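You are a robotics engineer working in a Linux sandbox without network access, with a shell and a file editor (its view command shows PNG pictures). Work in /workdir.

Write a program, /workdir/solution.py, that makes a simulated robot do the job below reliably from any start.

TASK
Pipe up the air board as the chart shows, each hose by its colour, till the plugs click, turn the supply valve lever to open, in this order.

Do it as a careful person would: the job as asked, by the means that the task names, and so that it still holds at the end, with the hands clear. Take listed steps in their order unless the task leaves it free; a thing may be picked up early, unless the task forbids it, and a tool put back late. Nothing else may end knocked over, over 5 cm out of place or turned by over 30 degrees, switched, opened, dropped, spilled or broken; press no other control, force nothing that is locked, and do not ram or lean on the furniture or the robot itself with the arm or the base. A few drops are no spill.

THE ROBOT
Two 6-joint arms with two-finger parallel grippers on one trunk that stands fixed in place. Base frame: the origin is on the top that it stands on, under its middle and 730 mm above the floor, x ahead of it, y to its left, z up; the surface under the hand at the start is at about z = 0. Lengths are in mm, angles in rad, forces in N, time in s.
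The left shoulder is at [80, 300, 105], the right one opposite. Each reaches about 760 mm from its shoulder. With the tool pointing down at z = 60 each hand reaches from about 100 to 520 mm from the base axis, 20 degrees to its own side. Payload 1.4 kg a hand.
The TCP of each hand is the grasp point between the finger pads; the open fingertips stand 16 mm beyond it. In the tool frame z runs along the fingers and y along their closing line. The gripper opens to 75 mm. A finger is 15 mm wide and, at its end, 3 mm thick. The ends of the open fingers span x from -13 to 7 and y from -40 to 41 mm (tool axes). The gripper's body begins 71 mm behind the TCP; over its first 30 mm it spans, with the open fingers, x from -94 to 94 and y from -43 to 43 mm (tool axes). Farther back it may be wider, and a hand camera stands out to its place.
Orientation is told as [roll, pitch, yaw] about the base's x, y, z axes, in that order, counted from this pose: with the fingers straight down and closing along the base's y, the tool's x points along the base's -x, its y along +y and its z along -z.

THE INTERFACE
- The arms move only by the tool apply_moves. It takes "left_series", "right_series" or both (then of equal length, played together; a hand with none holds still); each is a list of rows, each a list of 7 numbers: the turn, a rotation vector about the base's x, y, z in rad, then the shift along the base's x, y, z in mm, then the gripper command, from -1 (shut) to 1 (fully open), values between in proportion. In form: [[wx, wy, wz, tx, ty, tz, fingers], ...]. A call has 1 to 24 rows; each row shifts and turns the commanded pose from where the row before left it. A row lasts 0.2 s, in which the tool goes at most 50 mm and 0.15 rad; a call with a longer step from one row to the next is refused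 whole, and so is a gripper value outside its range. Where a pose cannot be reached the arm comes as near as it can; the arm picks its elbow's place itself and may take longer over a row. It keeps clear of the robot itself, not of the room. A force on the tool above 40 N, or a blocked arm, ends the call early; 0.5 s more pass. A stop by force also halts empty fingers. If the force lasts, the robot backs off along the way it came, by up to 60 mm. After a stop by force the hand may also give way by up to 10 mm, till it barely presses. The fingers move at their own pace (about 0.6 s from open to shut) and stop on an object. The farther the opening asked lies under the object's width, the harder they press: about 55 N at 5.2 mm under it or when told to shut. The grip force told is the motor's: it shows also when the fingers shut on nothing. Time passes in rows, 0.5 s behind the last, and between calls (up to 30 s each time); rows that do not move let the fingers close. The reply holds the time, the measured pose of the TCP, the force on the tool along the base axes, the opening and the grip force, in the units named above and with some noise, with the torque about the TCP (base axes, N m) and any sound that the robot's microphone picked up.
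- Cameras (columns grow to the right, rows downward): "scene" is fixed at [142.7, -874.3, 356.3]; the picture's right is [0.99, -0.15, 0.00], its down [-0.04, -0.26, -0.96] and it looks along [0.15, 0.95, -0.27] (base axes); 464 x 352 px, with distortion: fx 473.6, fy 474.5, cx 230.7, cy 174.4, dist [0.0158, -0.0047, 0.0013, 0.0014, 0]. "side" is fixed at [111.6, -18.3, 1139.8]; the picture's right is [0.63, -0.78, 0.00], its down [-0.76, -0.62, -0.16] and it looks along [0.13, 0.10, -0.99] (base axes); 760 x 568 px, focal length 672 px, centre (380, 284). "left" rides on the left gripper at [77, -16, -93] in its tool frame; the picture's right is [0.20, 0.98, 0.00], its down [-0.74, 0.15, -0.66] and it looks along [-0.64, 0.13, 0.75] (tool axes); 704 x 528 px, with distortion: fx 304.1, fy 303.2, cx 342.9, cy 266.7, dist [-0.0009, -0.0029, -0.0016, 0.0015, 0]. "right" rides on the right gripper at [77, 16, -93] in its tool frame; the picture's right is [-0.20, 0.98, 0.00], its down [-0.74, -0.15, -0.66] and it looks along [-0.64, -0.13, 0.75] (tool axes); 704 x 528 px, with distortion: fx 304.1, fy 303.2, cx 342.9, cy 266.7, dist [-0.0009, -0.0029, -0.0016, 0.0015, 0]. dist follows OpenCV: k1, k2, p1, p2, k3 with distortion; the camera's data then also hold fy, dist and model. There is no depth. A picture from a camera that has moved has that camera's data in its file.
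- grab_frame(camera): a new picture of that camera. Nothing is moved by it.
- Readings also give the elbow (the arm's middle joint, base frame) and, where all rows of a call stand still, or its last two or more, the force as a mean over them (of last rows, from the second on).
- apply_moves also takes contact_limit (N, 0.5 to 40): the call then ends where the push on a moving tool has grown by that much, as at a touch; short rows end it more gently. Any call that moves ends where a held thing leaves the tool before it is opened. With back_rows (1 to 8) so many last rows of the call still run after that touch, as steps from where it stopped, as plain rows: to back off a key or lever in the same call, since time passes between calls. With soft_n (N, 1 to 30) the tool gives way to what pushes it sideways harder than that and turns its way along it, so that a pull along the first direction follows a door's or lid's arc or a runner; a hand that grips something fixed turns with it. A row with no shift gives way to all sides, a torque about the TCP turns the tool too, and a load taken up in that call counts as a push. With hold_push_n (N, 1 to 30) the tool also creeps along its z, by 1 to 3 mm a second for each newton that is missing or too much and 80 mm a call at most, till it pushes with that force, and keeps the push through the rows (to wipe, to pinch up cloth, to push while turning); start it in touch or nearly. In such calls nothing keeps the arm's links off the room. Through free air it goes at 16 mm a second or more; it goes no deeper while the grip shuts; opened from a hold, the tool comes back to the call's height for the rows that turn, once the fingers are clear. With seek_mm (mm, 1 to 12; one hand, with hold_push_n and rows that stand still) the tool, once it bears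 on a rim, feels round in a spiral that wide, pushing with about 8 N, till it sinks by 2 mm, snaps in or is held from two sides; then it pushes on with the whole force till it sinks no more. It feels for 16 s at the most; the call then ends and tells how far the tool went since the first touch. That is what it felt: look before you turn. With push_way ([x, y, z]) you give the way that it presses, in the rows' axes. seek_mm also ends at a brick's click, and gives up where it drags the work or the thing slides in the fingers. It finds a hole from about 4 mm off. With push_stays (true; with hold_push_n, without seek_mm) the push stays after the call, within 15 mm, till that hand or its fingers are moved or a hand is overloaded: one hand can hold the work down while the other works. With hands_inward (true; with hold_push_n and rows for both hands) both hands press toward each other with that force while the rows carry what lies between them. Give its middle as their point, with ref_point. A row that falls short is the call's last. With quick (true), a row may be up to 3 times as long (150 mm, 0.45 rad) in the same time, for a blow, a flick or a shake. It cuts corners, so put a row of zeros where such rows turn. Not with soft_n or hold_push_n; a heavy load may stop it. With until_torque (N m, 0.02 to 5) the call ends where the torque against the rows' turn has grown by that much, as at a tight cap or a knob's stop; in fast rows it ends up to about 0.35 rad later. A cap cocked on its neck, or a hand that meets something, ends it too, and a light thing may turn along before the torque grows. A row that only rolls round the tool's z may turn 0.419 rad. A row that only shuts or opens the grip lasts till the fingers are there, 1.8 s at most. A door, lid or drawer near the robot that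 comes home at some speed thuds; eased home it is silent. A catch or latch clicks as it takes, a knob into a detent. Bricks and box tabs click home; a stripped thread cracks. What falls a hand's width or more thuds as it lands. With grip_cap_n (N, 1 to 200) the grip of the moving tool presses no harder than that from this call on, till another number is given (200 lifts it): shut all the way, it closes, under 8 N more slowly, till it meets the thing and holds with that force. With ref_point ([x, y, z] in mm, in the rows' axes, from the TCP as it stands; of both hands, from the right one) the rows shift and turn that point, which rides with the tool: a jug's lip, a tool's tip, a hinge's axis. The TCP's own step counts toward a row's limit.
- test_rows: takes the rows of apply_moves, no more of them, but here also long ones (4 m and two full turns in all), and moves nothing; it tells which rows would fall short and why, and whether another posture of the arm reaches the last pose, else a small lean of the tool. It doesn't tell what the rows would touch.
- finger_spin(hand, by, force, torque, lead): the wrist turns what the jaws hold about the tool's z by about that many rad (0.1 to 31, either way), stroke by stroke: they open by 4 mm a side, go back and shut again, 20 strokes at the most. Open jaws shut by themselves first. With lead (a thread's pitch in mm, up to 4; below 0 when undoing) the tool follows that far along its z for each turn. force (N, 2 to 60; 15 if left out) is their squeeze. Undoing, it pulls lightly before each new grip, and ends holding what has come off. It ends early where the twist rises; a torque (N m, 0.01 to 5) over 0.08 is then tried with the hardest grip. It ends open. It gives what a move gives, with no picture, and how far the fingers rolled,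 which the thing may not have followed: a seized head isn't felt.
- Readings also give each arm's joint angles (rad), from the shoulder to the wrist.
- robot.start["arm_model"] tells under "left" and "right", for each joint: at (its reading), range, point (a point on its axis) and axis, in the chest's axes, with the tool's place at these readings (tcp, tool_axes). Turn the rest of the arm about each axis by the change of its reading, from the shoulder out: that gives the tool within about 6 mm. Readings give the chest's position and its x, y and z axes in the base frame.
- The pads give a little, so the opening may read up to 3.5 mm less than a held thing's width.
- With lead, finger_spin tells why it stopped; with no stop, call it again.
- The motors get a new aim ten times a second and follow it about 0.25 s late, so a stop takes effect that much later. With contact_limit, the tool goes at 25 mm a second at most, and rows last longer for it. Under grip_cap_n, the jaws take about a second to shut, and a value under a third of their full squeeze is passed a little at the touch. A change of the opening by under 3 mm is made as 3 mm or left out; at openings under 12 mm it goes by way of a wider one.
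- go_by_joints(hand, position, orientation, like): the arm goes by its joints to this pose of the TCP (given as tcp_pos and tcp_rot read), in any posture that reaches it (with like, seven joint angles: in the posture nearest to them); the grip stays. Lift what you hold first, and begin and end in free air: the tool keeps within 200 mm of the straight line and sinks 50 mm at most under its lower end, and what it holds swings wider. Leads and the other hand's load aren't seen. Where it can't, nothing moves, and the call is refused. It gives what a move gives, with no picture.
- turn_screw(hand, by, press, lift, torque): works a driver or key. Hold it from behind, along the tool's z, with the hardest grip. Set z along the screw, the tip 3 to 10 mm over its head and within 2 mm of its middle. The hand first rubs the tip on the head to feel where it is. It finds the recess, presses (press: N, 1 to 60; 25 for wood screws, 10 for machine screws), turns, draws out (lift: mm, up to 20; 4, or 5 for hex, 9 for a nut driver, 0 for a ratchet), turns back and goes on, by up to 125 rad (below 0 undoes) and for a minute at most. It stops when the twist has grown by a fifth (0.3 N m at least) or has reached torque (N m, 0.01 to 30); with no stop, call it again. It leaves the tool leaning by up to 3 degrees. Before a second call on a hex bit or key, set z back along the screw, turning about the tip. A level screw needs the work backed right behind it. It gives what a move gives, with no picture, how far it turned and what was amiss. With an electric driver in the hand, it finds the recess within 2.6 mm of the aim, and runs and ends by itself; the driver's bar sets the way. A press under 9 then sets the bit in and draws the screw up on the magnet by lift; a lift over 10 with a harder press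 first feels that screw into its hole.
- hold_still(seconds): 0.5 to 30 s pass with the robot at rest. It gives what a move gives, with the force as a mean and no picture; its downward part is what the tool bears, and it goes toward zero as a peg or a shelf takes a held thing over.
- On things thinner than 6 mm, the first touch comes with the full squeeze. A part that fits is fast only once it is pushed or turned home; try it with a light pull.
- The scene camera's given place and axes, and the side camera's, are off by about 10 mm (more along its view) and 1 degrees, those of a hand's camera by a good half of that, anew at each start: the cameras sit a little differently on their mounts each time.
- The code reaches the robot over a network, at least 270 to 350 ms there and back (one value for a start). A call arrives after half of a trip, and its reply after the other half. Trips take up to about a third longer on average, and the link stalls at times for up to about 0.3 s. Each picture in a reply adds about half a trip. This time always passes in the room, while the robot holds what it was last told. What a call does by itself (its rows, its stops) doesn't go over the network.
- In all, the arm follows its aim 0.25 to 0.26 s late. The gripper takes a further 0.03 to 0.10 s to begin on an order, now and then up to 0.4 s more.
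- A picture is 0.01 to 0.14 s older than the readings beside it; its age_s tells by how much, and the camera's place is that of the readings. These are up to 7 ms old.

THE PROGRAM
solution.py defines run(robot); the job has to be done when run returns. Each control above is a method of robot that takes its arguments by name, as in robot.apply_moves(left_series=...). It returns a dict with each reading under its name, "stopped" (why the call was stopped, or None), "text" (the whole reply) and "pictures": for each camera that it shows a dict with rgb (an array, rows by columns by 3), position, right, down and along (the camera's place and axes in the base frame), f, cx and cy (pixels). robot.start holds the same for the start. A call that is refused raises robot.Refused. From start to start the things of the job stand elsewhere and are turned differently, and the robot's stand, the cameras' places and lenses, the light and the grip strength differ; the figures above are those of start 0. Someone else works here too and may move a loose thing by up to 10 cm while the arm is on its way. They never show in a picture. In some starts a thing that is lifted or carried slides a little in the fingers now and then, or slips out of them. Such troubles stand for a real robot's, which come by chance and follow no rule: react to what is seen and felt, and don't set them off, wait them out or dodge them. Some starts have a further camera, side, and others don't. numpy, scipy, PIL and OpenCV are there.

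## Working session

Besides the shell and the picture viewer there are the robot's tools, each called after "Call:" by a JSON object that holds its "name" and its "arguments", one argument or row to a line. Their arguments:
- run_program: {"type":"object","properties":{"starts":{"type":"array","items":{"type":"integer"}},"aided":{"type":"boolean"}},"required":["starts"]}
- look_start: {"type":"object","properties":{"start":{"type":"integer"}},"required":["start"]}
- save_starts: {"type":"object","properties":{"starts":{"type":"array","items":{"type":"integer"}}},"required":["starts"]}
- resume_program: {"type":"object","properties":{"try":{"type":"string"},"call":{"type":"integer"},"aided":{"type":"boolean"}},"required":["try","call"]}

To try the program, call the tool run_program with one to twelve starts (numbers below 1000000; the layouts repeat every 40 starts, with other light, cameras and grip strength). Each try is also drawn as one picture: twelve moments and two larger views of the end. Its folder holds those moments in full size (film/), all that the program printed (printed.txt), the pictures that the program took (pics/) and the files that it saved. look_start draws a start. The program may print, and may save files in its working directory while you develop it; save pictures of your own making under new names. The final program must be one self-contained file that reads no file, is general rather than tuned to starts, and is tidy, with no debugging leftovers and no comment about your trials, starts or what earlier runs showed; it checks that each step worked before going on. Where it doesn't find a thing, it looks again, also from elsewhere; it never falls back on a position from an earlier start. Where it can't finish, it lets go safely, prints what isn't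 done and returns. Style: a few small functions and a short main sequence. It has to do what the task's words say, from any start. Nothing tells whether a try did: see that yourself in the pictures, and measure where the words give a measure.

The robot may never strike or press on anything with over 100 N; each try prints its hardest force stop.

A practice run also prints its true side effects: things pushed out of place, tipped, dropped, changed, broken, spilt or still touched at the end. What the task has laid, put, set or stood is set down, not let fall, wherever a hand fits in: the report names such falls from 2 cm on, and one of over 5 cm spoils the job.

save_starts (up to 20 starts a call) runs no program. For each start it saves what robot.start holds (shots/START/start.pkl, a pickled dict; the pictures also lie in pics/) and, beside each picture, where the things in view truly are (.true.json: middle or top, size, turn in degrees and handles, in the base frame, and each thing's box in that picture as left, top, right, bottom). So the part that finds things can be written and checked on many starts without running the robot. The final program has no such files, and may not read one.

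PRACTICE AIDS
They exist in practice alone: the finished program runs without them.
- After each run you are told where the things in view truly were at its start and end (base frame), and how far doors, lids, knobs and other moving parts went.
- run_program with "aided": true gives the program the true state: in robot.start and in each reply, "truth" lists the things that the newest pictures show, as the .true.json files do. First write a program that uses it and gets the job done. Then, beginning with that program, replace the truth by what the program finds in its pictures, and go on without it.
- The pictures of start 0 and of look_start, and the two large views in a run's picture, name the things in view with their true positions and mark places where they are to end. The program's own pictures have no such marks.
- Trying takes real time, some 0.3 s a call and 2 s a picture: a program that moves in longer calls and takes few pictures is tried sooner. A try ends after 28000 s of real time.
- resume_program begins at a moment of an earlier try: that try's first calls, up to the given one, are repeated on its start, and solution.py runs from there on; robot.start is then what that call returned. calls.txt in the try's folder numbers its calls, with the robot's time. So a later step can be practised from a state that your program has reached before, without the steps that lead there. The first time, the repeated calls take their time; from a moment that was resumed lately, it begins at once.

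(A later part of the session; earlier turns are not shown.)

```bash
cd /workdir && wc -l src.py && sed -n 1,330p src.py
```

```text
1131 src.py
"""Pipes up the air board by its chart, then opens the supply valve.

Positions are in the board's frame (mm): x = 0 at the port faces, y = 0 at the supply block's middle, z = 0 on the
table. The arms' readings are only roughly true, so every hand picture is matched to the board's outline to place the hand.
"""
from collections import Counter, namedtuple
from itertools import islice, permutations, product

import cv2
import numpy as np
from scipy.spatial.transform import Rotation
import dev  #dbg

X, Y, Z = np.eye(3)
CHART = dict(green=("B", "DOWN"), blue=("S", "P"), red=("A", "UP"), white=("N", "OUT"), yellow=("IN", "T"))
PORTS = {name: np.array([0.0, y, 45.0]) for name, y in
         dict(N=250, OUT=170, IN=120, S=25, T=-25, P=-120, A=-170, B=-220, UP=-305, DOWN=-425).items()}
# White labels on the blocks: middle y, half width, front x, back x, height.
LABELS = ([(PORTS[name][1], 12.05, 15.35, 39.45, 64.3) for name in "NSTPAB"]
          + [(PORTS[name][1], 22.05, 15.35, 39.45, 64.3) for name in ("OUT", "IN")]
          + [(PORTS[name][1], 22.1, 10.75, 39.2, 64.5) for name in ("UP", "DOWN")]
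          + [(y, half, 45.75, 61.1, 64.3) for y, half in ((250, 28.1), (145, 49.1), (0, 31.6), (-170, 52.5))])
BLOCKS = ((250, 31.8), (145, 52.7), (0, 59.6), (-170, 77.9), (-305, 24.7), (-425, 24.7))
LEVER_PIVOT, LEVER_HANDLE = np.array([88.0, 0.0, 0.0]), np.array(list(product((-7, 7), (-80, -27), (76.5, 88.5))))
# A plug, measured along its axis from the middle of its sleeve.
SLEEVE_R, SLEEVE_HALF, STEM_R, STEM_END, NUT_END, GRIP_AT, HOME_DEPTH = 6.5, 11.5, 3.0, 27.5, -19.5, -6.0, 15.0
HOSE_LENGTH = 330.0
GRIPS = {GRIP_AT: 0.0, -15.5: 1.0, -50.0: 2.0}  # by the sleeve, the nut or the hose, each with how unwelcome it is
# Drawing a loose hose up by one plug till it hangs clear: the height, the hand's pitch and the least x at each stage.
HOIST = ((200, -0.75, -170), (300, -1.1, -130), (380, -1.4, -110), (430, -1.5, -100))
HUES = dict(red=(-25, 12, 0.42), brass=(30, 46, 0.5), yellow=(43, 75, 0.45), green=(90, 170, 0.3), blue=(200, 245, 0.42))
# For each colour: how the sleeve differs from what is round it, and from the brass nut.
TINTS = dict(red=((2, -1, -1), (2, -1, 0)), green=((-1, 2, -1), (-1, 2, 1)), blue=((-2, -1, 3), (-1, 0, 2)),
             yellow=((1, 1, -2), (1, 1, 0)), white=((1, 1, 1), (1, 1, 2)))
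# Cross-sections of a finger, from its tip up: z, back x, front x, inner y, outer y.
FINGER = ((0, -2, 2, 0, 2.8), (-20, -23, 2.2, 0.6, 6), (-44, -45, 3.3, 2.6, 15), (-75, -70, 2.5, 3.5, 28))
TIP, NARROW = np.array([0.0, 0.0, 16.0]), 28.0
LOOKOUTS = (((230, 130), (230, 350)), ((310, 130), (310, 370)), ((270, 20), (270, 240), (270, 470)))
JOINT_STIFFNESS = np.array([80e3, 80e3, 80e3, 10e3, 10e3, 10e3])
BACKLASH = np.array([0.004, 0.011, 0.006, 0.0065, 0.008, 0.009])
DRIFT = np.diag([0.02, 0.02, 0.02, 0.03, 0.03, 0.03, 3.0, 3.0, 2.0]) ** 2
BRIGHT, BLUISH, ANY = np.ones(3) / 3 ** 0.5, np.array([-1, 0, 1]) / 2 ** 0.5, np.zeros(3)

LYING, FREE = (5, 5, 1.5, 0.1, 0.07, 0.2), (12, 12, 12, 0.3, 0.3, 0.3)

Plug = namedtuple("Plug", "colour centre way score")
Step = namedtuple("Step", "plug arm hold spot port")
Edges = namedtuple("Edges", "point along inward signal weight ridge")


class GiveUp(Exception):
    pass


def unit(v):
    return v / (np.linalg.norm(v, axis=-1, keepdims=True) + 1e-9)


def turn(vector):
    return Rotation.from_rotvec(vector).as_matrix()


def turn_of(matrix):
    return Rotation.from_matrix(matrix).as_rotvec()


def tool_axes(roll=0.0, pitch=0.0, yaw=0.0):
    return Rotation.from_euler("xyz", [roll, pitch, yaw]).as_matrix() @ np.diag([-1.0, 1.0, -1.0])


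def heading(way):
    return np.arctan2(way[1], way[0])


def level(yaw):
    return np.stack([np.cos(yaw), np.sin(yaw), np.zeros_like(yaw)], -1)


def frame(way, side=None):
    """Axes along a plug: ahead, to its left and up."""
    side = unit(np.cross(Z, way)) if side is None else side
    return np.array([way, side, np.cross(way, side)]).T


def sample(image, uv):
    uv = np.clip(uv, -50, 5000).astype(np.float32)
    return cv2.remap(image, uv[..., 0], uv[..., 1], cv2.INTER_LINEAR)


# ---- Pictures ----

class View:
    """An undistorted picture with its camera's pose; `clear` marks the pixels that the hand doesn't hide."""

    def __init__(self, picture):
        self.focal = np.array([picture["f"], picture.get("fy", picture["f"])])
        self.centre = np.array([picture["cx"], picture["cy"]])
        lens = np.array([[self.focal[0], 0, self.centre[0]], [0, self.focal[1], self.centre[1]], [0, 0, 1]])
        self.rgb = cv2.undistort(picture["rgb"], lens, np.array(picture.get("dist", np.zeros(5)), float))
        self.image = cv2.GaussianBlur(self.rgb.astype(np.float32), (0, 0), 0.7)
        self.clear = np.zeros(self.rgb.shape[:2], np.uint8)
        self.clear[6:-6, 6:-6] = 1
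        self.axes = Rotation.from_matrix(np.array([picture[k] for k in ("right", "down", "along")]).T).as_matrix()
        self.place = np.array(picture["position"], float)
        self.masks, self.placed = {}, False

    def project(self, points):
        local = (points - self.place) @ self.axes
        return local[..., :2] / np.maximum(local[..., 2:], 1.0) * self.focal + self.centre

    def ray(self, uv):
        flat = (np.asarray(uv) - self.centre) / self.focal
        return unit(np.concatenate([flat, np.ones_like(flat[..., :1])], -1) @ self.axes.T)

    def read(self, mask, points):
        u, v = np.moveaxis(self.project(points).round().astype(int), -1, 0)
        u, v = np.clip(u, 0, mask.shape[1] - 1), np.clip(v, 0, mask.shape[0] - 1)
        return mask[v, u] * self.clear[v, u] * ((points - self.place) @ self.axes[:, 2] > 25)

    def sees(self, points):
        return self.read(self.clear, points) > 0

    def outline(self, corners):
        hull = cv2.convexHull(self.project(corners).round().astype(np.int32))
        return cv2.fillConvexPoly(np.zeros_like(self.clear), hull, 1)

    def sort_colours(self, white):
        hue, saturation, value = cv2.split(cv2.cvtColor((self.image / white).astype(np.float32), cv2.COLOR_RGB2HSV))
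        hue = (hue + 60) % 360 - 60
        masks = {name: (hue > low) & (hue < high) & (saturation > least) & (value > 0.15) for name, (low, high, least) in HUES.items()}
        masks["white"] = (saturation < 0.13) & (value > 0.6)
        masks["any"] = np.any(list(masks.values()), axis=0)
        masks["pale"] = (saturation < 0.16) & (value > 0.33)
        self.masks = {name: mask.astype(np.uint8) for name, mask in masks.items()}

    def normals(self, edges):
        """For each edge point: its inward normal in the picture, and the pixels it moves along that per mm."""
        local = (edges.point - self.place) @ self.axes
        depth = np.maximum(local[:, 2], 1.0)[:, None, None]
        slope = np.concatenate([np.tile(np.eye(2), (len(local), 1, 1)), -local[:, :2, None] / depth], 2)
        slope = (slope / depth * self.focal[:, None]) @ self.axes.T
        normal = unit(np.einsum("nij,nj->ni", slope, edges.along)[:, ::-1] * [-1, 1])
        pull = np.einsum("ni,nij->nj", normal, slope)
        sign = np.sign((pull * edges.inward).sum(1))[:, None]
        return normal * sign, pull * sign

    def find_edges(self, edges, reach):
        """How far from each edge point the picture's nearest strong edge lies, within `reach` pixels."""
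        normal, pull = self.normals(edges)
        steps = np.arange(-reach - 2, reach + 2.1, 0.5)
        profile = sample(self.image, self.project(edges.point)[:, None] + steps[None, :, None] * normal[:, None])
        rise = profile[:, 4:-2] - profile[:, 2:-4]
        strength = np.where(edges.signal.any(1)[:, None], np.einsum("nkc,nc->nk", rise, edges.signal), np.linalg.norm(rise, axis=2))
        bump = (2 * profile[:, 3:-3] - profile[:, :-6] - profile[:, 6:]).mean(2)
        strength = np.where(edges.ridge[:, None] > 0, bump, strength)
        before, at, after = strength[:, :-2], strength[:, 1:-1], strength[:, 2:]
        steps = steps[4:-4]
        score = np.where((at >= before) & (at > after) & (at > 2.0), np.minimum(at, 25) * np.exp(-(steps / reach) ** 2), 0)
        pick = np.arange(len(score)), score.argmax(1)
        shift = steps[pick[1]] + 0.25 * (before[pick] - after[pick]) / np.minimum(before[pick] - 2 * at[pick] + after[pick], -1e-6)
        seen = self.sees(edges.point)
        return shift, pull, edges.weight * (seen & (score.max(1) > 0)), edges.weight * seen


def as_edges(items):
    return Edges(*(np.array(column, float) for column in zip(*items)))


def robust_step(slope, shift, weight, reach, stiffness, offset):
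    step = np.zeros(slope.shape[1])
    for _ in range(6):
        w = weight / (1 + ((shift - slope @ step) / (reach / 4)) ** 2) ** 2 / (reach / 2) ** 2
        step = np.linalg.solve(slope.T @ (slope * w[:, None]) + stiffness, slope.T @ (w * shift) - stiffness @ offset)
    return step


def find_fingertips(views, axes, place):
    """Rays to the two open fingertips in the tool frame, for a camera roughly at `axes`, `place` from their middle."""
    image = np.max([v.image.max(2) / np.median(v.image.max(2)) for v in views], axis=0)
    focal, centre, rays = views[0].focal, views[0].centre, []
    for side in (1, -1):
        local = (np.array([[2, side * 39, 0], [2, side * 43, -26]]) - place) @ axes
        tip, root = local[:, :2] / local[:, 2:] * focal + centre
        out = unit(tip - root)
        across = out[::-1] * [-1, 1]
        a, b = np.mgrid[-45:40:0.25, -45:45:0.25]
        patch = sample(image, tip + a[..., None] * out + b[..., None] * across)
        dark = patch < (np.percentile(patch[:20], 8) + np.median(patch[-60:])) / 2
        _, label = cv2.connectedComponents(cv2.morphologyEx(dark.astype(np.uint8), cv2.MORPH_OPEN, np.ones((9, 9))))
        finger = label == np.bincount(label[0], label[0] > 0).argmax()
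        cap = finger & (a > a[finger].max() - 4)
        uv = tip + a[cap].mean() * out + b[cap].mean() * across
        rays.append(unit(axes @ np.r_[(uv - centre) / focal, 1]))
    return rays


# ---- The board in a picture ----

def board_edges(plugged):
    items = []

    def line(a, b, inward, signal, count, weight=1.0, ridge=False):
        a, b = np.array(a, float), np.array(b, float)
        items.extend((a + (b - a) * (i + 1) / (count + 1), unit(b - a), inward, signal, weight, ridge) for i in range(count))

    for name, (radius, signal), angle in product(PORTS, ((7.05, BLUISH), (3.13, -BRIGHT)), np.arange(12) * np.pi / 6):
        out = np.cos(angle) * Y + np.sin(angle) * Z
        if name not in plugged:
            items.append((PORTS[name] + radius * out, np.cross(X, out), -out, signal, 0.7, False))
    for y, half, front, back, z in LABELS:
        for x, side in ((front, 1), (back, -1)):
            line((x, y - half, z), (x, y + half, z), side * X, BRIGHT, int(half / 2.5))
            line((front, y - side * half, z), (back, y - side * half, z), side * Y, BRIGHT, 4)
    for (y, half), side in product(BLOCKS, (1, -1)):
        line((13.4, y - side * half, 8), (13.4, y - side * half, 60), side * Y, ANY, 6, 0.3)
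    line((11.5, -480, 6.8), (11.5, 295, 6.8), X, BRIGHT, 80, 0.3, True)
    return as_edges(items)


def rough_align(view, edges, reach, rolls, dollies):
    """Turns the view's camera to where the edges best meet the picture's; returns how well they do."""
    image = cv2.GaussianBlur(view.image, (0, 0), 1.5)
    rise_u, rise_v = (cv2.Sobel(image, -1, *order) / 8 * view.clear[..., None] for order in ((1, 0), (0, 1)))
    shifts = np.mgrid[-reach:reach + 1:2, -reach:reach + 1:2].reshape(2, -1).T
    axes, place, best = view.axes, view.place, (0.0, view.axes, view.place)
    for roll, dolly in product(rolls, dollies):
        view.axes, view.place = axes @ turn(roll * Z), place + dolly * axes[:, 2]
        use = view.sees(edges.point) & (edges.weight > 0.5)
        if use.sum() < 10:
            continue
        uv, normal = view.project(edges.point[use]), view.normals(edges)[0][use]
        spots = uv[:, None] + shifts[None]
        rise = sample(rise_u, spots) * normal[:, 0, None, None] + sample(rise_v, spots) * normal[:, 1, None, None]
        score = np.clip(np.einsum("nkc,nc->nk", rise, edges.signal[use]), -6, 6).sum(0)
        if score.max() > best[0]:
            swing = np.cross(view.ray(uv.mean(0) + shifts[score.argmax()]), view.ray(uv.mean(0)))
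            best = score.max(), turn(swing) @ view.axes, view.place
    _, view.axes, view.place = best
    return best[0]


def place_camera(view, edges, wide, share=0.6):
    """Moves the view's camera to its true pose; returns the weight of the edges met, or 0 and leaves it be."""
    axes, place = view.axes, view.place
    grazing = np.clip((unit(place - edges.point)[:, 2] - 0.1) / 0.12, 0, 1)
    edges = edges._replace(weight=edges.weight * np.where(edges.point[:, 2] > 63, grazing, 1))
    if wide:
        rough_align(view, edges, 46, np.radians(np.arange(-6, 7, 2)), (-12, 0, 12))
    else:
        rough_align(view, edges, 14, np.radians((-1.5, 0, 1.5)), (0,))
    stiffness = np.diag(np.repeat((0.06, 12) if wide else (0.025, 4), 3) ** -2.0)
    for reach in (8, 8, 6, 4, 3, 2, 2) if wide else (6, 4, 3, 2, 2):
        shift, pull, found, seen = view.find_edges(edges, reach)
        slope = np.c_[np.cross(pull, edges.point - view.place), -pull]
        step = robust_step(slope, shift, found, reach, stiffness, np.r_[turn_of(view.axes @ axes.T), view.place - place])
        view.axes, view.place = turn(step[:3]) @ view.axes, view.place + step[3:]
    met = found[np.abs(shift - slope @ step) < 0.8].sum()
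    view.score = met, seen.sum()  #dbg
    if met > (45 if wide else 25) and met > share * seen.sum():
        return met
    view.axes, view.place = axes, place
    return 0


def label_white(view, edges):
    use = view.sees(edges.point) & (edges.weight == 1)
    return np.percentile(sample(view.image, view.project(edges.point + 1.8 * edges.inward)[use][None])[0], 70, axis=0)


def lever_angle(view):
    """How far the red handle has swung toward the robot (rad), or None if it isn't seen."""
    angles = np.radians(np.arange(-6.0, 97))
    shapes = [view.outline(LEVER_PIVOT + LEVER_HANDLE @ turn(angle * Z)) * view.clear for angle in angles]
    red = np.array([cv2.countNonZero(shape * view.masks["red"]) for shape in shapes])
    area = np.array([cv2.countNonZero(shape) for shape in shapes])
    best = np.argmax(2 * red - area)
    return angles[best] if red[best] > max(0.7 * area[best], 80) else None


# ---- Plugs in a picture ----

def plug_edges(plug, eye):
    """Points on the plug's outline as seen from `eye`, each with the change of colour to expect across it."""
    centre, way, (tint, paint), items = plug.centre, plug.way, unit(np.array(TINTS[plug.colour], float)), []
    up = eye - centre - way * ((eye - centre) @ way)
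    distance, up = max(np.linalg.norm(up), 2 * SLEEVE_R), unit(up)
    side = np.cross(way, up)

    def slant(s):
        return (centre + s * way - eye) @ way / distance

    def flank(radius, places, signal, weight):
        for sign in (1, -1):
            out = sign * side * np.sqrt(1 - (radius / distance) ** 2) + up * radius / distance
            items.extend((centre + s * way + radius * out, way, -out, signal, weight, False) for s in places)

    def rim(radius, s, angles, inward, signal, weight):
        for angle in angles:
            out = np.cos(angle) * up + np.sin(angle) * side
            items.append((centre + s * way + radius * out, np.cross(way, out), inward, signal, weight, False))

    hidden = (SLEEVE_R - STEM_R) * max(slant(SLEEVE_HALF), 0)
    flank(SLEEVE_R, np.linspace(-9.5, 9.5, 8), ANY, 1.0)
    flank(STEM_R, np.linspace(min(SLEEVE_HALF + hidden + 1.5, 23), 25, 4), ANY, 0.5)
    flank(3.0, np.linspace(-30, -24, 3), ANY, 0.3)
    for sign in (1, -1):
        away = sign * slant(sign * SLEEVE_HALF) > -0.1
        rim(SLEEVE_R - 0.2, sign * SLEEVE_HALF, np.linspace(-0.8, 0.8, 9) if away else (1.7, 1.9, -1.7, -1.9), -sign * way, tint, 1.0)
    if slant(-SLEEVE_HALF) > 0.1:
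        rim(5.0, -SLEEVE_HALF, np.linspace(-0.7, 0.7, 7), way, paint, 1.0)
    return as_edges([item for item in items if item[0][0] < 0 or item[0][2] < 20])


def fit_plug(views, plug, axes, spread):
    """Fits the plug's outline; `spread` is how far it may shift (mm) and turn (rad) along `axes`. Scores the edges met."""
    axes = np.kron(np.eye(2), axes)
    stiffness, offset = axes @ np.diag(np.array(spread) ** -2.0) @ axes.T, np.zeros(6)
    for reach in (5, 4, 3, 2, 2):
        outlines = [plug_edges(plug, view.place) for view in views]
        shift, pull, found, seen = map(np.concatenate, zip(*(view.find_edges(edges, reach) for view, edges in zip(views, outlines))))
        slope = np.c_[pull, np.cross(np.concatenate([edges.point for edges in outlines]) - plug.centre, pull)]
        step = robust_step(slope, shift, found, reach, stiffness, offset)
        plug, offset = plug._replace(centre=plug.centre + step[:3], way=turn(step[3:]) @ plug.way), offset + step
    return plug._replace(score=found[np.abs(shift - slope @ step) < 1.0].sum() / max(seen.sum(), 10))


def colour_score(view, colour, centres, ways):
    """How much each pose looks like a plug: a filled sleeve, bare around it, then nut and hose. 1.6 at best."""
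    along = ((view.place - centres) * ways).sum(-1, keepdims=True)
    up = view.place - centres - along * ways
```

```bash
cd /workdir && sed -n 330,720p src.py
```

```text
    up = view.place - centres - along * ways
    ahead = centres + (SLEEVE_HALF + 3 + SLEEVE_R * np.abs(along) / np.linalg.norm(up, axis=-1, keepdims=True)) * ways
    up = unit(up)
    side = np.cross(ways, up)

    def share(name, bases, lengths, widths):
        return np.mean([view.read(view.masks[name], bases + s * ways + t * side) for s, t in product(lengths, widths)], axis=0)

    return (share(colour, centres, (-9, -4.5, 0, 4.5, 9), (-4.5, 0, 4.5)) + 0.3 * share(colour, centres, (-25, -30, -35), (0,))
            + 0.3 * share("brass", centres + 3.5 * up, (-17.5, -15), (-1.5, 1.5)) - 0.5 * share(colour, centres, (-8, 0, 8), (-10, 10))
            - 0.4 * share(colour, ahead, (0,), (-4.5, 0, 4.5)) - 0.2 * share(colour, centres, (-26,), (-7, 7)))


def find_plugs(view, colour):
    """The loose plugs of this colour in front of the board, best first. They may lie on the table or hang in the air."""
    mask = cv2.morphologyEx(view.masks[colour], cv2.MORPH_CLOSE, np.ones((5, 5))) * view.clear
    thickness = cv2.distanceTransform(mask, cv2.DIST_L2, 3)
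    v, u = np.nonzero((thickness > 1.5) & (thickness >= cv2.dilate(thickness, np.ones((3, 3))) - 0.6))
    rays, poses, plugs = view.ray(np.c_[u, v].astype(float)), [], []
    for height, tilt in ((SLEEVE_R, 0), (25, 0), (45, 0), (20, -0.6), (45, -0.6)):
        distance = (height - view.place[2]) / np.minimum(rays[:, 2], -1e-3)
        spots, radius = view.place + rays * distance[:, None], thickness[v, u] * distance / view.focal[0]
        spots = spots[(spots[:, 0] < 5 - height / 2) & (np.abs(spots[:, 1] + 100) < 480) & (distance < 480) & (radius > 3.8) & (radius < 11)]
        spots = spots[np.unique((spots / 2).round(), axis=0, return_index=True)[1]]
        ways = level(np.arange(36) * np.pi / 18) * np.cos(tilt) + Z * np.sin(tilt)
        end_on = np.abs(unit(spots - view.place) @ ways.T) > (0.85 if tilt else 1.0)
        scores = colour_score(view, colour, spots[:, None], ways[None]) - 0.1 * (height > SLEEVE_R) - end_on
        poses += [(row.max(), spot, ways[row.argmax()]) for row, spot in zip(scores, spots) if row.max() > 1.0]
    poses.sort(key=lambda pose: -pose[0])
    while poses:
        (score, spot, way), ray = poses[0], unit(poses[0][1] - view.place)
        lying = fit_plug([view], Plug(colour, spot + ray * (SLEEVE_R - spot[2]) / ray[2], unit(way * [1, 1, 0]), 0), np.eye(3), LYING)
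        plug = lying if lying.score > 0.85 else fit_plug([view], Plug(colour, spot, way, 0), np.eye(3), FREE)
        plug = plug if plug.score > lying.score + 0.12 and plug.centre[2] > 10 else lying
        whole = view.sees(plug.centre + np.outer((-28, 0, 20), plug.way)).all()
        seated = plug.centre[0] > -25 and plug.centre[2] > 30
        if plug.centre[0] < 8 and not seated and (plug is lying or abs(plug.way @ ray) < 0.8):
            plugs.append(plug._replace(score=score * plug.score * (1.0 if whole else 0.7)))
        body = view.outline(plug.centre + np.array(list(product((-18, 18), (-6, 6), (-6, 6)))) @ frame(plug.way).T)
        poses = [pose for pose in poses[1:] if not view.read(body, pose[1][None])[0]]
    return sorted((plug for plug in plugs if plug.score > 0.5), key=lambda plug: -plug.score)


def plug_in_port(view, port):
    """The plug of the right colour that sticks in this port, or None."""
    colour = next(colour for colour, ports in CHART.items() if port in ports)
    guesses = (Plug(colour, PORTS[port] + (depth - STEM_END) * X, X, 0) for depth in (15, 11, 7, 3))
    plug = max((fit_plug([view], guess, np.eye(3), (3, 0.7, 0.5, 0.1, 0.03, 0.06)) for guess in guesses), key=lambda plug: plug.score)
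    sleeve = plug.centre + np.array(list(product((-8, -4, 0, 4), (-3, 0, 3), (3,))))
    return plug if plug.score > 0.6 and view.read(view.masks[colour.replace("white", "pale")], sleeve).mean() > 0.5 else None


def stem_end(plug):
    return plug.centre + STEM_END * plug.way


# ---- The arms ----

class Chain:
    """An arm's joints, from the robot's model of it."""

    def __init__(self, model, chest):
        self.used = [i for i, (low, high) in enumerate(model["range"]) if high > low]
        self.at, self.range, points, hinges = (np.array(model[key])[self.used] for key in ("at", "range", "point", "axis"))
        self.points, self.hinges, self.tcp = points + chest, unit(hinges), np.array(model["tcp"]) + chest
        self.axes = Rotation.from_matrix(np.array(model["tool_axes"]).T).as_matrix()

    def pose(self, angles):
        """The TCP, the tool's axes, and how they turn and shift with each joint."""
        swing, shift, points, hinges = np.eye(3), np.zeros(3), [], []
        for point, hinge, own in zip(self.points, self.hinges, turn(self.hinges * (angles - self.at)[:, None])):
            points.append(swing @ point + shift)
            hinges.append(swing @ hinge)
            swing, shift = swing @ own, shift + swing @ (point - own @ point)
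        tcp = swing @ self.tcp + shift
        return tcp, swing @ self.axes, np.c_[hinges, np.cross(hinges, tcp - points)].T

    def solve(self, tcp, axes, angles):
        """The joint angles, found from `angles`, that come nearest to this pose, and whether they reach it."""
        scale = np.repeat([200.0, 1.0], 3)
        for _ in range(20):
            at, own, slope = self.pose(angles)
            error, slope = np.r_[turn_of(axes @ own.T), tcp - at] * scale, slope * scale[:, None]
            if np.abs(error).max() < 0.05:
                return angles, True
            step = np.linalg.solve(slope.T @ slope + 30 * np.eye(6), slope.T @ error)
            angles = angles + step * min(1, 0.5 / np.abs(step).max())
        return angles, False

    def after(self, angles, steps):
        tcp, axes, _ = self.pose(angles)
        for step in steps:
            tcp, axes = tcp + step[3:], turn(step[:3]) @ axes
        return self.solve(tcp, axes, angles)[0]


class Arm:
    """One arm with its camera. `tip` (between the fingertips) and `axes` are its best known pose in the board's frame."""

    def __init__(self, robot, name, plugged):
        self.robot, self.name, self.plugged, self.side = robot, name, plugged, 1 if name == "left" else -1
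        self.chain = Chain(robot.start["arm_model"][name], np.array(robot.start["chest position"]))
        self.reply, self.opening, self.white, self.clicked, self.placed = robot.start, 75.0, np.full(3, 220.0), False, False
        self.held = None  # the held plug, in the tool's axes from the tip
        self.offsets = np.zeros(9)  # what the six joints' readings are off by, then the board's place
        self.lead = np.zeros(6)  # how far each joint's aim runs ahead of it, held back by friction
        self.update()
        view = View(robot.start["pictures"][name])
        self.camera_axes, self.camera_place = self.axes.T @ view.axes, self.axes.T @ (view.place - self.tip)

    def read(self, what):
        return np.array(self.reply[f"{self.name}_{what}"])

    def update(self):
        self.angles = self.read("joint angles")[self.chain.used]
        self.slope = np.c_[self.chain.pose(self.angles)[2], np.r_[np.zeros((3, 3)), -np.eye(3)]]
        self.error = self.slope @ self.offsets
        self.axes = turn(self.error[:3]) @ tool_axes(*self.read("tcp_rot"))
        self.tip = self.read("tcp_pos") + self.error[3:] + self.axes @ TIP

    def rows(self, steps):
        return {self.name + "_series": [[*map(float, step), 2 * self.opening / 75 - 1] for step in steps]}

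    def send(self, steps, quick=False):
        counts = [int(max(np.linalg.norm(step[:3]) / 0.148, np.linalg.norm(step[3:]) / 49) / (3 if quick else 1)) + 1 for step in steps]
        steps = [step / count for step, count in zip(steps, counts) for _ in range(count)]
        for first in range(0, len(steps), 24):
            aimed = self.chain.after(self.angles, steps[first:first + 24])
            self.reply = self.robot.apply_moves(**self.rows(steps[first:first + 24]), quick=quick)
            self.clicked |= any(sound in str(self.reply.get("heard")) for sound in ("snap", "click"))
            before = self.angles
            self.update()
            lead = np.where(np.abs(self.angles - before) > 0.06, self.angles - before, self.lead + aimed - self.angles)
            self.lead = np.clip(lead, -BACKLASH, BACKLASH)
            dev.sent(self, steps)  #dbg
            if self.reply["stopped"]:
                self.lead = np.zeros(6)
                break

    def steps(self, poses):
        poses = [(self.tip, self.axes), *poses]
        return [np.r_[turn_of(b @ a.T), q - p - (b - a) @ TIP] for (p, a), (q, b) in zip(poses, poses[1:])]

    def move(self, tip, axes=None, pace=40.0):
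        """Goes straight to the pose, taking up each joint's backlash on the way."""
        step = self.steps([(tip, self.axes if axes is None else axes)])[0]
        goal = self.chain.after(self.angles, [step])
        lead = np.where(np.abs(goal - self.angles) > 0.0015, np.sign(goal - self.angles) * BACKLASH, self.lead)
        extra = self.chain.pose(goal)[2] @ lead - self.slope[:, :6] @ self.lead
        count = int(max(np.linalg.norm(step[3:]) / pace, np.linalg.norm(step[:3]) / 0.12)) + 1
        self.send([step / count + extra] + [step / count] * (count - 1) + [np.zeros(6)])
        dev.say('       aim miss', self.tip - tip)  #dbg

    def travel(self, tip, axes):
        """Goes up clear of the hoses, then across."""
        if self.tip[2] < 70:
            self.move(np.r_[self.tip[:2], 95.0], pace=25)
        self.move(tip, axes)

    def suits(self, tip, axes):
        """Whether the joints reach the pose with some room to spare; fine work low down needs a well bent elbow."""
        angles, found = self.chain.solve(tip - axes @ TIP + self.offsets[6:], axes, self.chain.at)
        free = np.all((angles > self.chain.range[:, 0] + 0.1) & (angles < self.chain.range[:, 1] - 0.1))
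        return found and free and angles[2] > (0.95 if tip[2] < 50 else 0.55)

    def reaches(self, poses):
        return all(self.suits(*pose) for pose in poses) and "every row is in reach" in self.robot.test_rows(**self.rows(self.steps(poses)))

    def set_opening(self, opening):
        self.opening = opening
        self.send([np.zeros(6)] * 2)

    def press(self, way, force):
        """Pushes along `way` with this force and eases off. The joints are soft, so each is aimed ahead by what it will give."""
        rise = np.linspace(0, min(force, 12), 5)
        give = self.slope[3:, :6].T @ way / JOINT_STIFFNESS
        poses = [self.chain.pose(self.angles + give * push) for push in (*rise, *[force] * (3 if force > 12 else 1), *rise[::-1], 0)]
        self.send([np.r_[turn_of(b[1] @ a[1].T), b[0] - a[0]] for a, b in zip(poses, poses[1:])], quick=force > 12)

    def shoot(self):
        answer = self.robot.grab_frame(camera=self.name)
        view = View(answer["pictures"][self.name])
        dev.log(self, view, answer)  #dbg
        return self.mount(view)

    def mount(self, view):
        """Gives the view the pose that the camera is thought to have, and masks the hand in it."""
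        view.axes, view.place = self.axes @ self.camera_axes, self.tip + self.axes @ self.camera_place
        half = self.read("width") / 2 + (0.8 if self.read("finger_force") > 10 else 0)
        parts = [[(x, y, z) for x, z in ((-40, -72), (4, -72), (14, -92)) for y in (-58, 58)]]
        for side in (1, -1):
            rings = [[(x, side * (half + y), z) for x, y in ((back, inner), (front, inner), (front, outer), (back / 2, outer))]
                     for z, back, front, inner, outer in FINGER]
            parts += [a + b for a, b in zip(rings, rings[1:])]
        for part in parts:
            view.clear[view.outline(self.tip + np.array(part) @ self.axes.T) > 0] = 0
        return view

    def look(self, rough=False):
        """Takes a picture and, where it shows the board, corrects the arm's pose by it. After a long way the pose is only rough."""
        view, edges = self.shoot(), board_edges(self.plugged)
        self.placed = view.placed = bool(place_camera(view, edges, wide=False) or rough and place_camera(view, edges, wide=True))
        if view.placed:
            axes = view.axes @ self.camera_axes.T
            miss = self.steps([(view.place - axes @ self.camera_place, axes)])[0]
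            self.offsets += DRIFT @ self.slope.T @ np.linalg.solve(self.slope @ DRIFT @ self.slope.T, miss)
            self.update()
            view.miss = miss  #dbg
        view.sort_colours(self.white)
        dev.looked(self, view)  #dbg
        return view

    def go_to_lookout(self, x=230.0, y=350.0):
        """Goes to a place on the arm's own side, given in the base frame; by default where it is out of the other arm's way."""
        self.travel(np.array([x, self.side * y, 135.0]) - self.offsets[6:], tool_axes(pitch=-0.12))

    def calibrate(self, views):
        a, b = find_fingertips(views, self.camera_axes, self.camera_place)
        far = np.linalg.lstsq(np.c_[a, -b], 78.0 * Y, rcond=None)[0]
        self.camera_place = np.array([2.0, 0, -0.5]) - (a * far[0] + b * far[1]) / 2


def search_board(view, guesses):
    """Tries these places for the board; returns the one that fits the view best, or None."""
    axes, place, edges = view.axes, view.place, board_edges(())

    def aim(origin):
        view.axes, view.place = axes, place - origin
        return view

    guesses.sort(key=lambda origin: -rough_align(aim(origin), Edges(*(part[::3] for part in edges)), 46, (-0.07, 0, 0.07), (0,)))
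    met, origin = max(((place_camera(aim(guess), edges, True, 0.76), place - view.place) for guess in guesses[:4]), key=lambda fit: fit[0])
    aim(origin)
    return origin if met > 100 else None


def find_board(arm, known=None):
    """Finds the fingertips and the board in the arm's camera, and the colour that white has in it."""
    views = [View(arm.robot.start["pictures"][arm.name])]
    arm.go_to_lookout(260, 330)
    views.append(arm.shoot())
    for lookout, distances in (((310, 130), (430,)), ((330, 60), (430, 400, 460)), ((300, 220), (430, 400, 460, 370, 490))):
        arm.go_to_lookout(*lookout)
        views.append(arm.shoot())
        arm.calibrate(views)
        view = views[-1]
        view.clear[6:-6, 6:-6] = 1
        for x in distances:
            places = range(-70, 340, 40) if known is None else known[1] + np.array([0, -20, 20])
            origin = search_board(arm.mount(view), [np.array([x, y, 0.0]) for y in places])
            if origin is not None:
                arm.offsets[6:8], arm.white = origin[:2], label_white(view, board_edges(()))
                arm.update()
                if arm.look(rough=True).placed:
                    dev.note('board', arm.name, arm.offsets[6:], np.degrees(arm.offsets[:6]), arm.camera_place, arm.white)  #dbg
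                    arm.opening = NARROW
                    arm.go_to_lookout()
                    return origin
                arm.offsets[:] = 0
                arm.update()
    raise GiveUp("the air board wasn't found")


# ---- Handling a plug ----

def hold_for(plug, pitch, at=GRIP_AT, backward=False):
    """How the plug is to lie in the hand: gripped this far along it, with the fingers pitched so."""
    axes = tool_axes(pitch=pitch, yaw=np.pi * backward)
    return plug._replace(centre=np.array([-at, 0, SLEEVE_R - 0.3]) @ axes, way=X @ axes)


def hand_pose(plug, hold, above=0.0):
    """The hand's pose that has the plug in this hold, or this far above that."""
    axes = frame(plug.way) @ frame(hold.way, -np.sign(hold.way[0]) * Y).T
    return plug.centre - axes @ hold.centre + above * Z, axes


def before_port(plug, mouth, gap):
    return plug._replace(centre=mouth - (STEM_END + gap) * X, way=X)


def holds(arm):
    return 2.5 < arm.read("width") < 14.5


def let_go(arm):
    arm.set_opening(NARROW - 6)
    arm.held = None
    arm.move(np.r_[arm.tip[:2] - 8 * unit(arm.axes[:2, 2]), max(arm.tip[2] + 45, 85)], pace=20)
    arm.opening = NARROW


def locate(arm, plug, hold):
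    """Looks at the plug from beside and from above, and returns its pose and the views, or None if it is gone."""
    tip, axes = hand_pose(plug, hold, 65)
    aside = [tip + 50 * side * axes[:, 1] for side in np.array([1, -1]) * np.sign(axes[:, 1] @ (arm.tip - tip))]
    arm.travel(next((place for place in aside if arm.reaches([(place, axes), (tip, axes)])), tip), axes)
    views = [arm.look(rough=True)]
    near = [other for other in find_plugs(views[0], plug.colour) if np.linalg.norm(other.centre - plug.centre) < 45]
    dev.plugs(views[0], near, 'near')  #dbg
    plug = min(near, key=lambda other: np.linalg.norm(other.centre - plug.centre) - 20 * other.way @ plug.way - 20 * other.score, default=None)
    if plug is None:
        return None, views
    arm.move(*hand_pose(plug, hold, 42), pace=20)
    views.append(arm.look())
    ray = unit(plug.centre - views[0].place)
    fits = [fit_plug(views, plug._replace(centre=plug.centre + step * ray), np.eye(3), FREE) for step in (0, -7, 7, -15, 15, -24)]
    return max(fits, key=lambda fit: fit.score), views


def refit(views, plug):
    """Fits the plug anew; if it is down on the table, that tells its height better than the pictures do."""
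    if plug.centre[2] < 9 and abs(plug.way[2]) < 0.2:
        plug = fit_plug(views, plug._replace(centre=np.r_[plug.centre[:2], SLEEVE_R + 10 * abs(plug.way[2])]), np.eye(3), (5, 5, 0.3, 0.1, 0.1, 0.2))
    else:
        plug = fit_plug(views, plug, np.eye(3), (5, 5, 3, 0.1, 0.1, 0.2))
    dev.plugs(views[-1], [plug], 'over')  #dbg
    return plug


def finger_lanes(view, plug, hold):
    """How far left and right of the plug the fingers come down between whatever lies beside it."""
    lanes, widths = [], np.arange(9.0, 26)
    for side in (1, -1):
        spots = np.array([[(s - hold.centre @ hold.way, side * t, 0) for s in range(-6, 10, 2)] for t in widths])
        taken = view.read(view.masks["any"], plug.centre + spots @ frame(plug.way).T).sum(1) > 1
        lanes.append(np.clip((widths[np.argmax(taken)] + 3) / 2, 7.5, 13.0) if taken.any() else 13.0)
    return lanes


def close_in(arm, plug, hold):
    """Brings the open fingers just over the plug, steering by the camera. Returns the plug's pose and the hand's offset from it."""
    plug, views = locate(arm, plug, hold)
    dev.plugs(views[-1], [plug] if plug else [], 'two')  #dbg
    if plug is None or plug.score < 0.4:
        return None, None
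    plug = refit(views, plug)
    left, right = finger_lanes(views[-1], plug, hold)
    arm.opening, shift = left + right, (left - right) / 2 * frame(plug.way)[:, 1]
    dev.say('  lanes', left, right)  #dbg
    for _ in range(3):
        tip, axes = hand_pose(plug, hold, 17)
        arm.move(tip + shift, axes, pace=15)
        view = arm.look()
        plug = refit([views[0], view] if view.placed == views[0].placed else [view], plug)
        if np.linalg.norm((hand_pose(plug, hold)[0] + shift - arm.tip)[:2]) < 2.0:
            break
    return (plug, shift) if plug.score > 0.4 else (None, None)


def grasp(arm, plug):
    arm.set_opening(0.0)
    arm.held = plug._replace(centre=(plug.centre - arm.tip) @ arm.axes * [1, 0, 1], way=unit(plug.way @ arm.axes * [1, 0, 1]))
    dev.say('  held', arm.held.centre, 100 * arm.held.way, 'width', float(arm.read("width")))  #dbg
    return holds(arm)


def pick(arm, plug, hold):
    """Takes the plug, or the hose behind it, in about this hold and lifts it a little."""
    if hold.centre @ hold.way > -NUT_END:
        arm.travel(*hand_pose(plug, hold, 65))
        arm.look(rough=True)
        arm.move(*hand_pose(plug, hold, 17), pace=15)
        shift = 0
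    else:
        plug, shift = close_in(arm, plug, hold)
    if plug is not None:
        tip, axes = hand_pose(plug, hold)
        arm.move(tip + shift, axes, pace=6)
        dev.say('  down', arm.tip - tip - shift)  #dbg
        if arm.tip[2] - tip[2] < 4.5 and grasp(arm, plug):
            arm.move(arm.tip + 30 * Z, pace=10)
    return holds(arm)


def see_held(arm, rough=False):
    """Takes a picture, follows any slide of the plug in the fingers, and returns the plug's pose."""
    view, axes = arm.look(rough), arm.axes @ frame(arm.held.way, Y)
    guess = arm.held._replace(centre=arm.tip + arm.axes @ arm.held.centre, way=arm.axes @ arm.held.way)
    plug = fit_plug([view], guess, axes, (1, 0.5, 0.1, 0.1, 0.1 if rough else 0.015, 0.02))
    if plug.score < 0.8:
        slid = (fit_plug([view], guess._replace(centre=guess.centre + s * guess.way), axes, (4, 0.7, 0.2, 0.1, 0.15, 0.05)) for s in (0, -4, 4, -9, 9))
        plug = max([plug, *(fit._replace(score=fit.score - 0.12) for fit in slid)], key=lambda fit: fit.score)
    arm.held = plug._replace(centre=(plug.centre - arm.tip) @ arm.axes * [1, 0, 1], way=unit(plug.way @ arm.axes * [1, 0, 1]))
    dev.plugs(view, [plug], 'held')  #dbg
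    dev.say('      in hand', arm.held.centre, 100 * arm.held.way, 'stem', stem_end(plug))  #dbg
    return plug


def hoists(arm, hold):
    """Whether the hose is to be carried hanging: it must be loose, and held with its plug pointing away from the wrist."""
```

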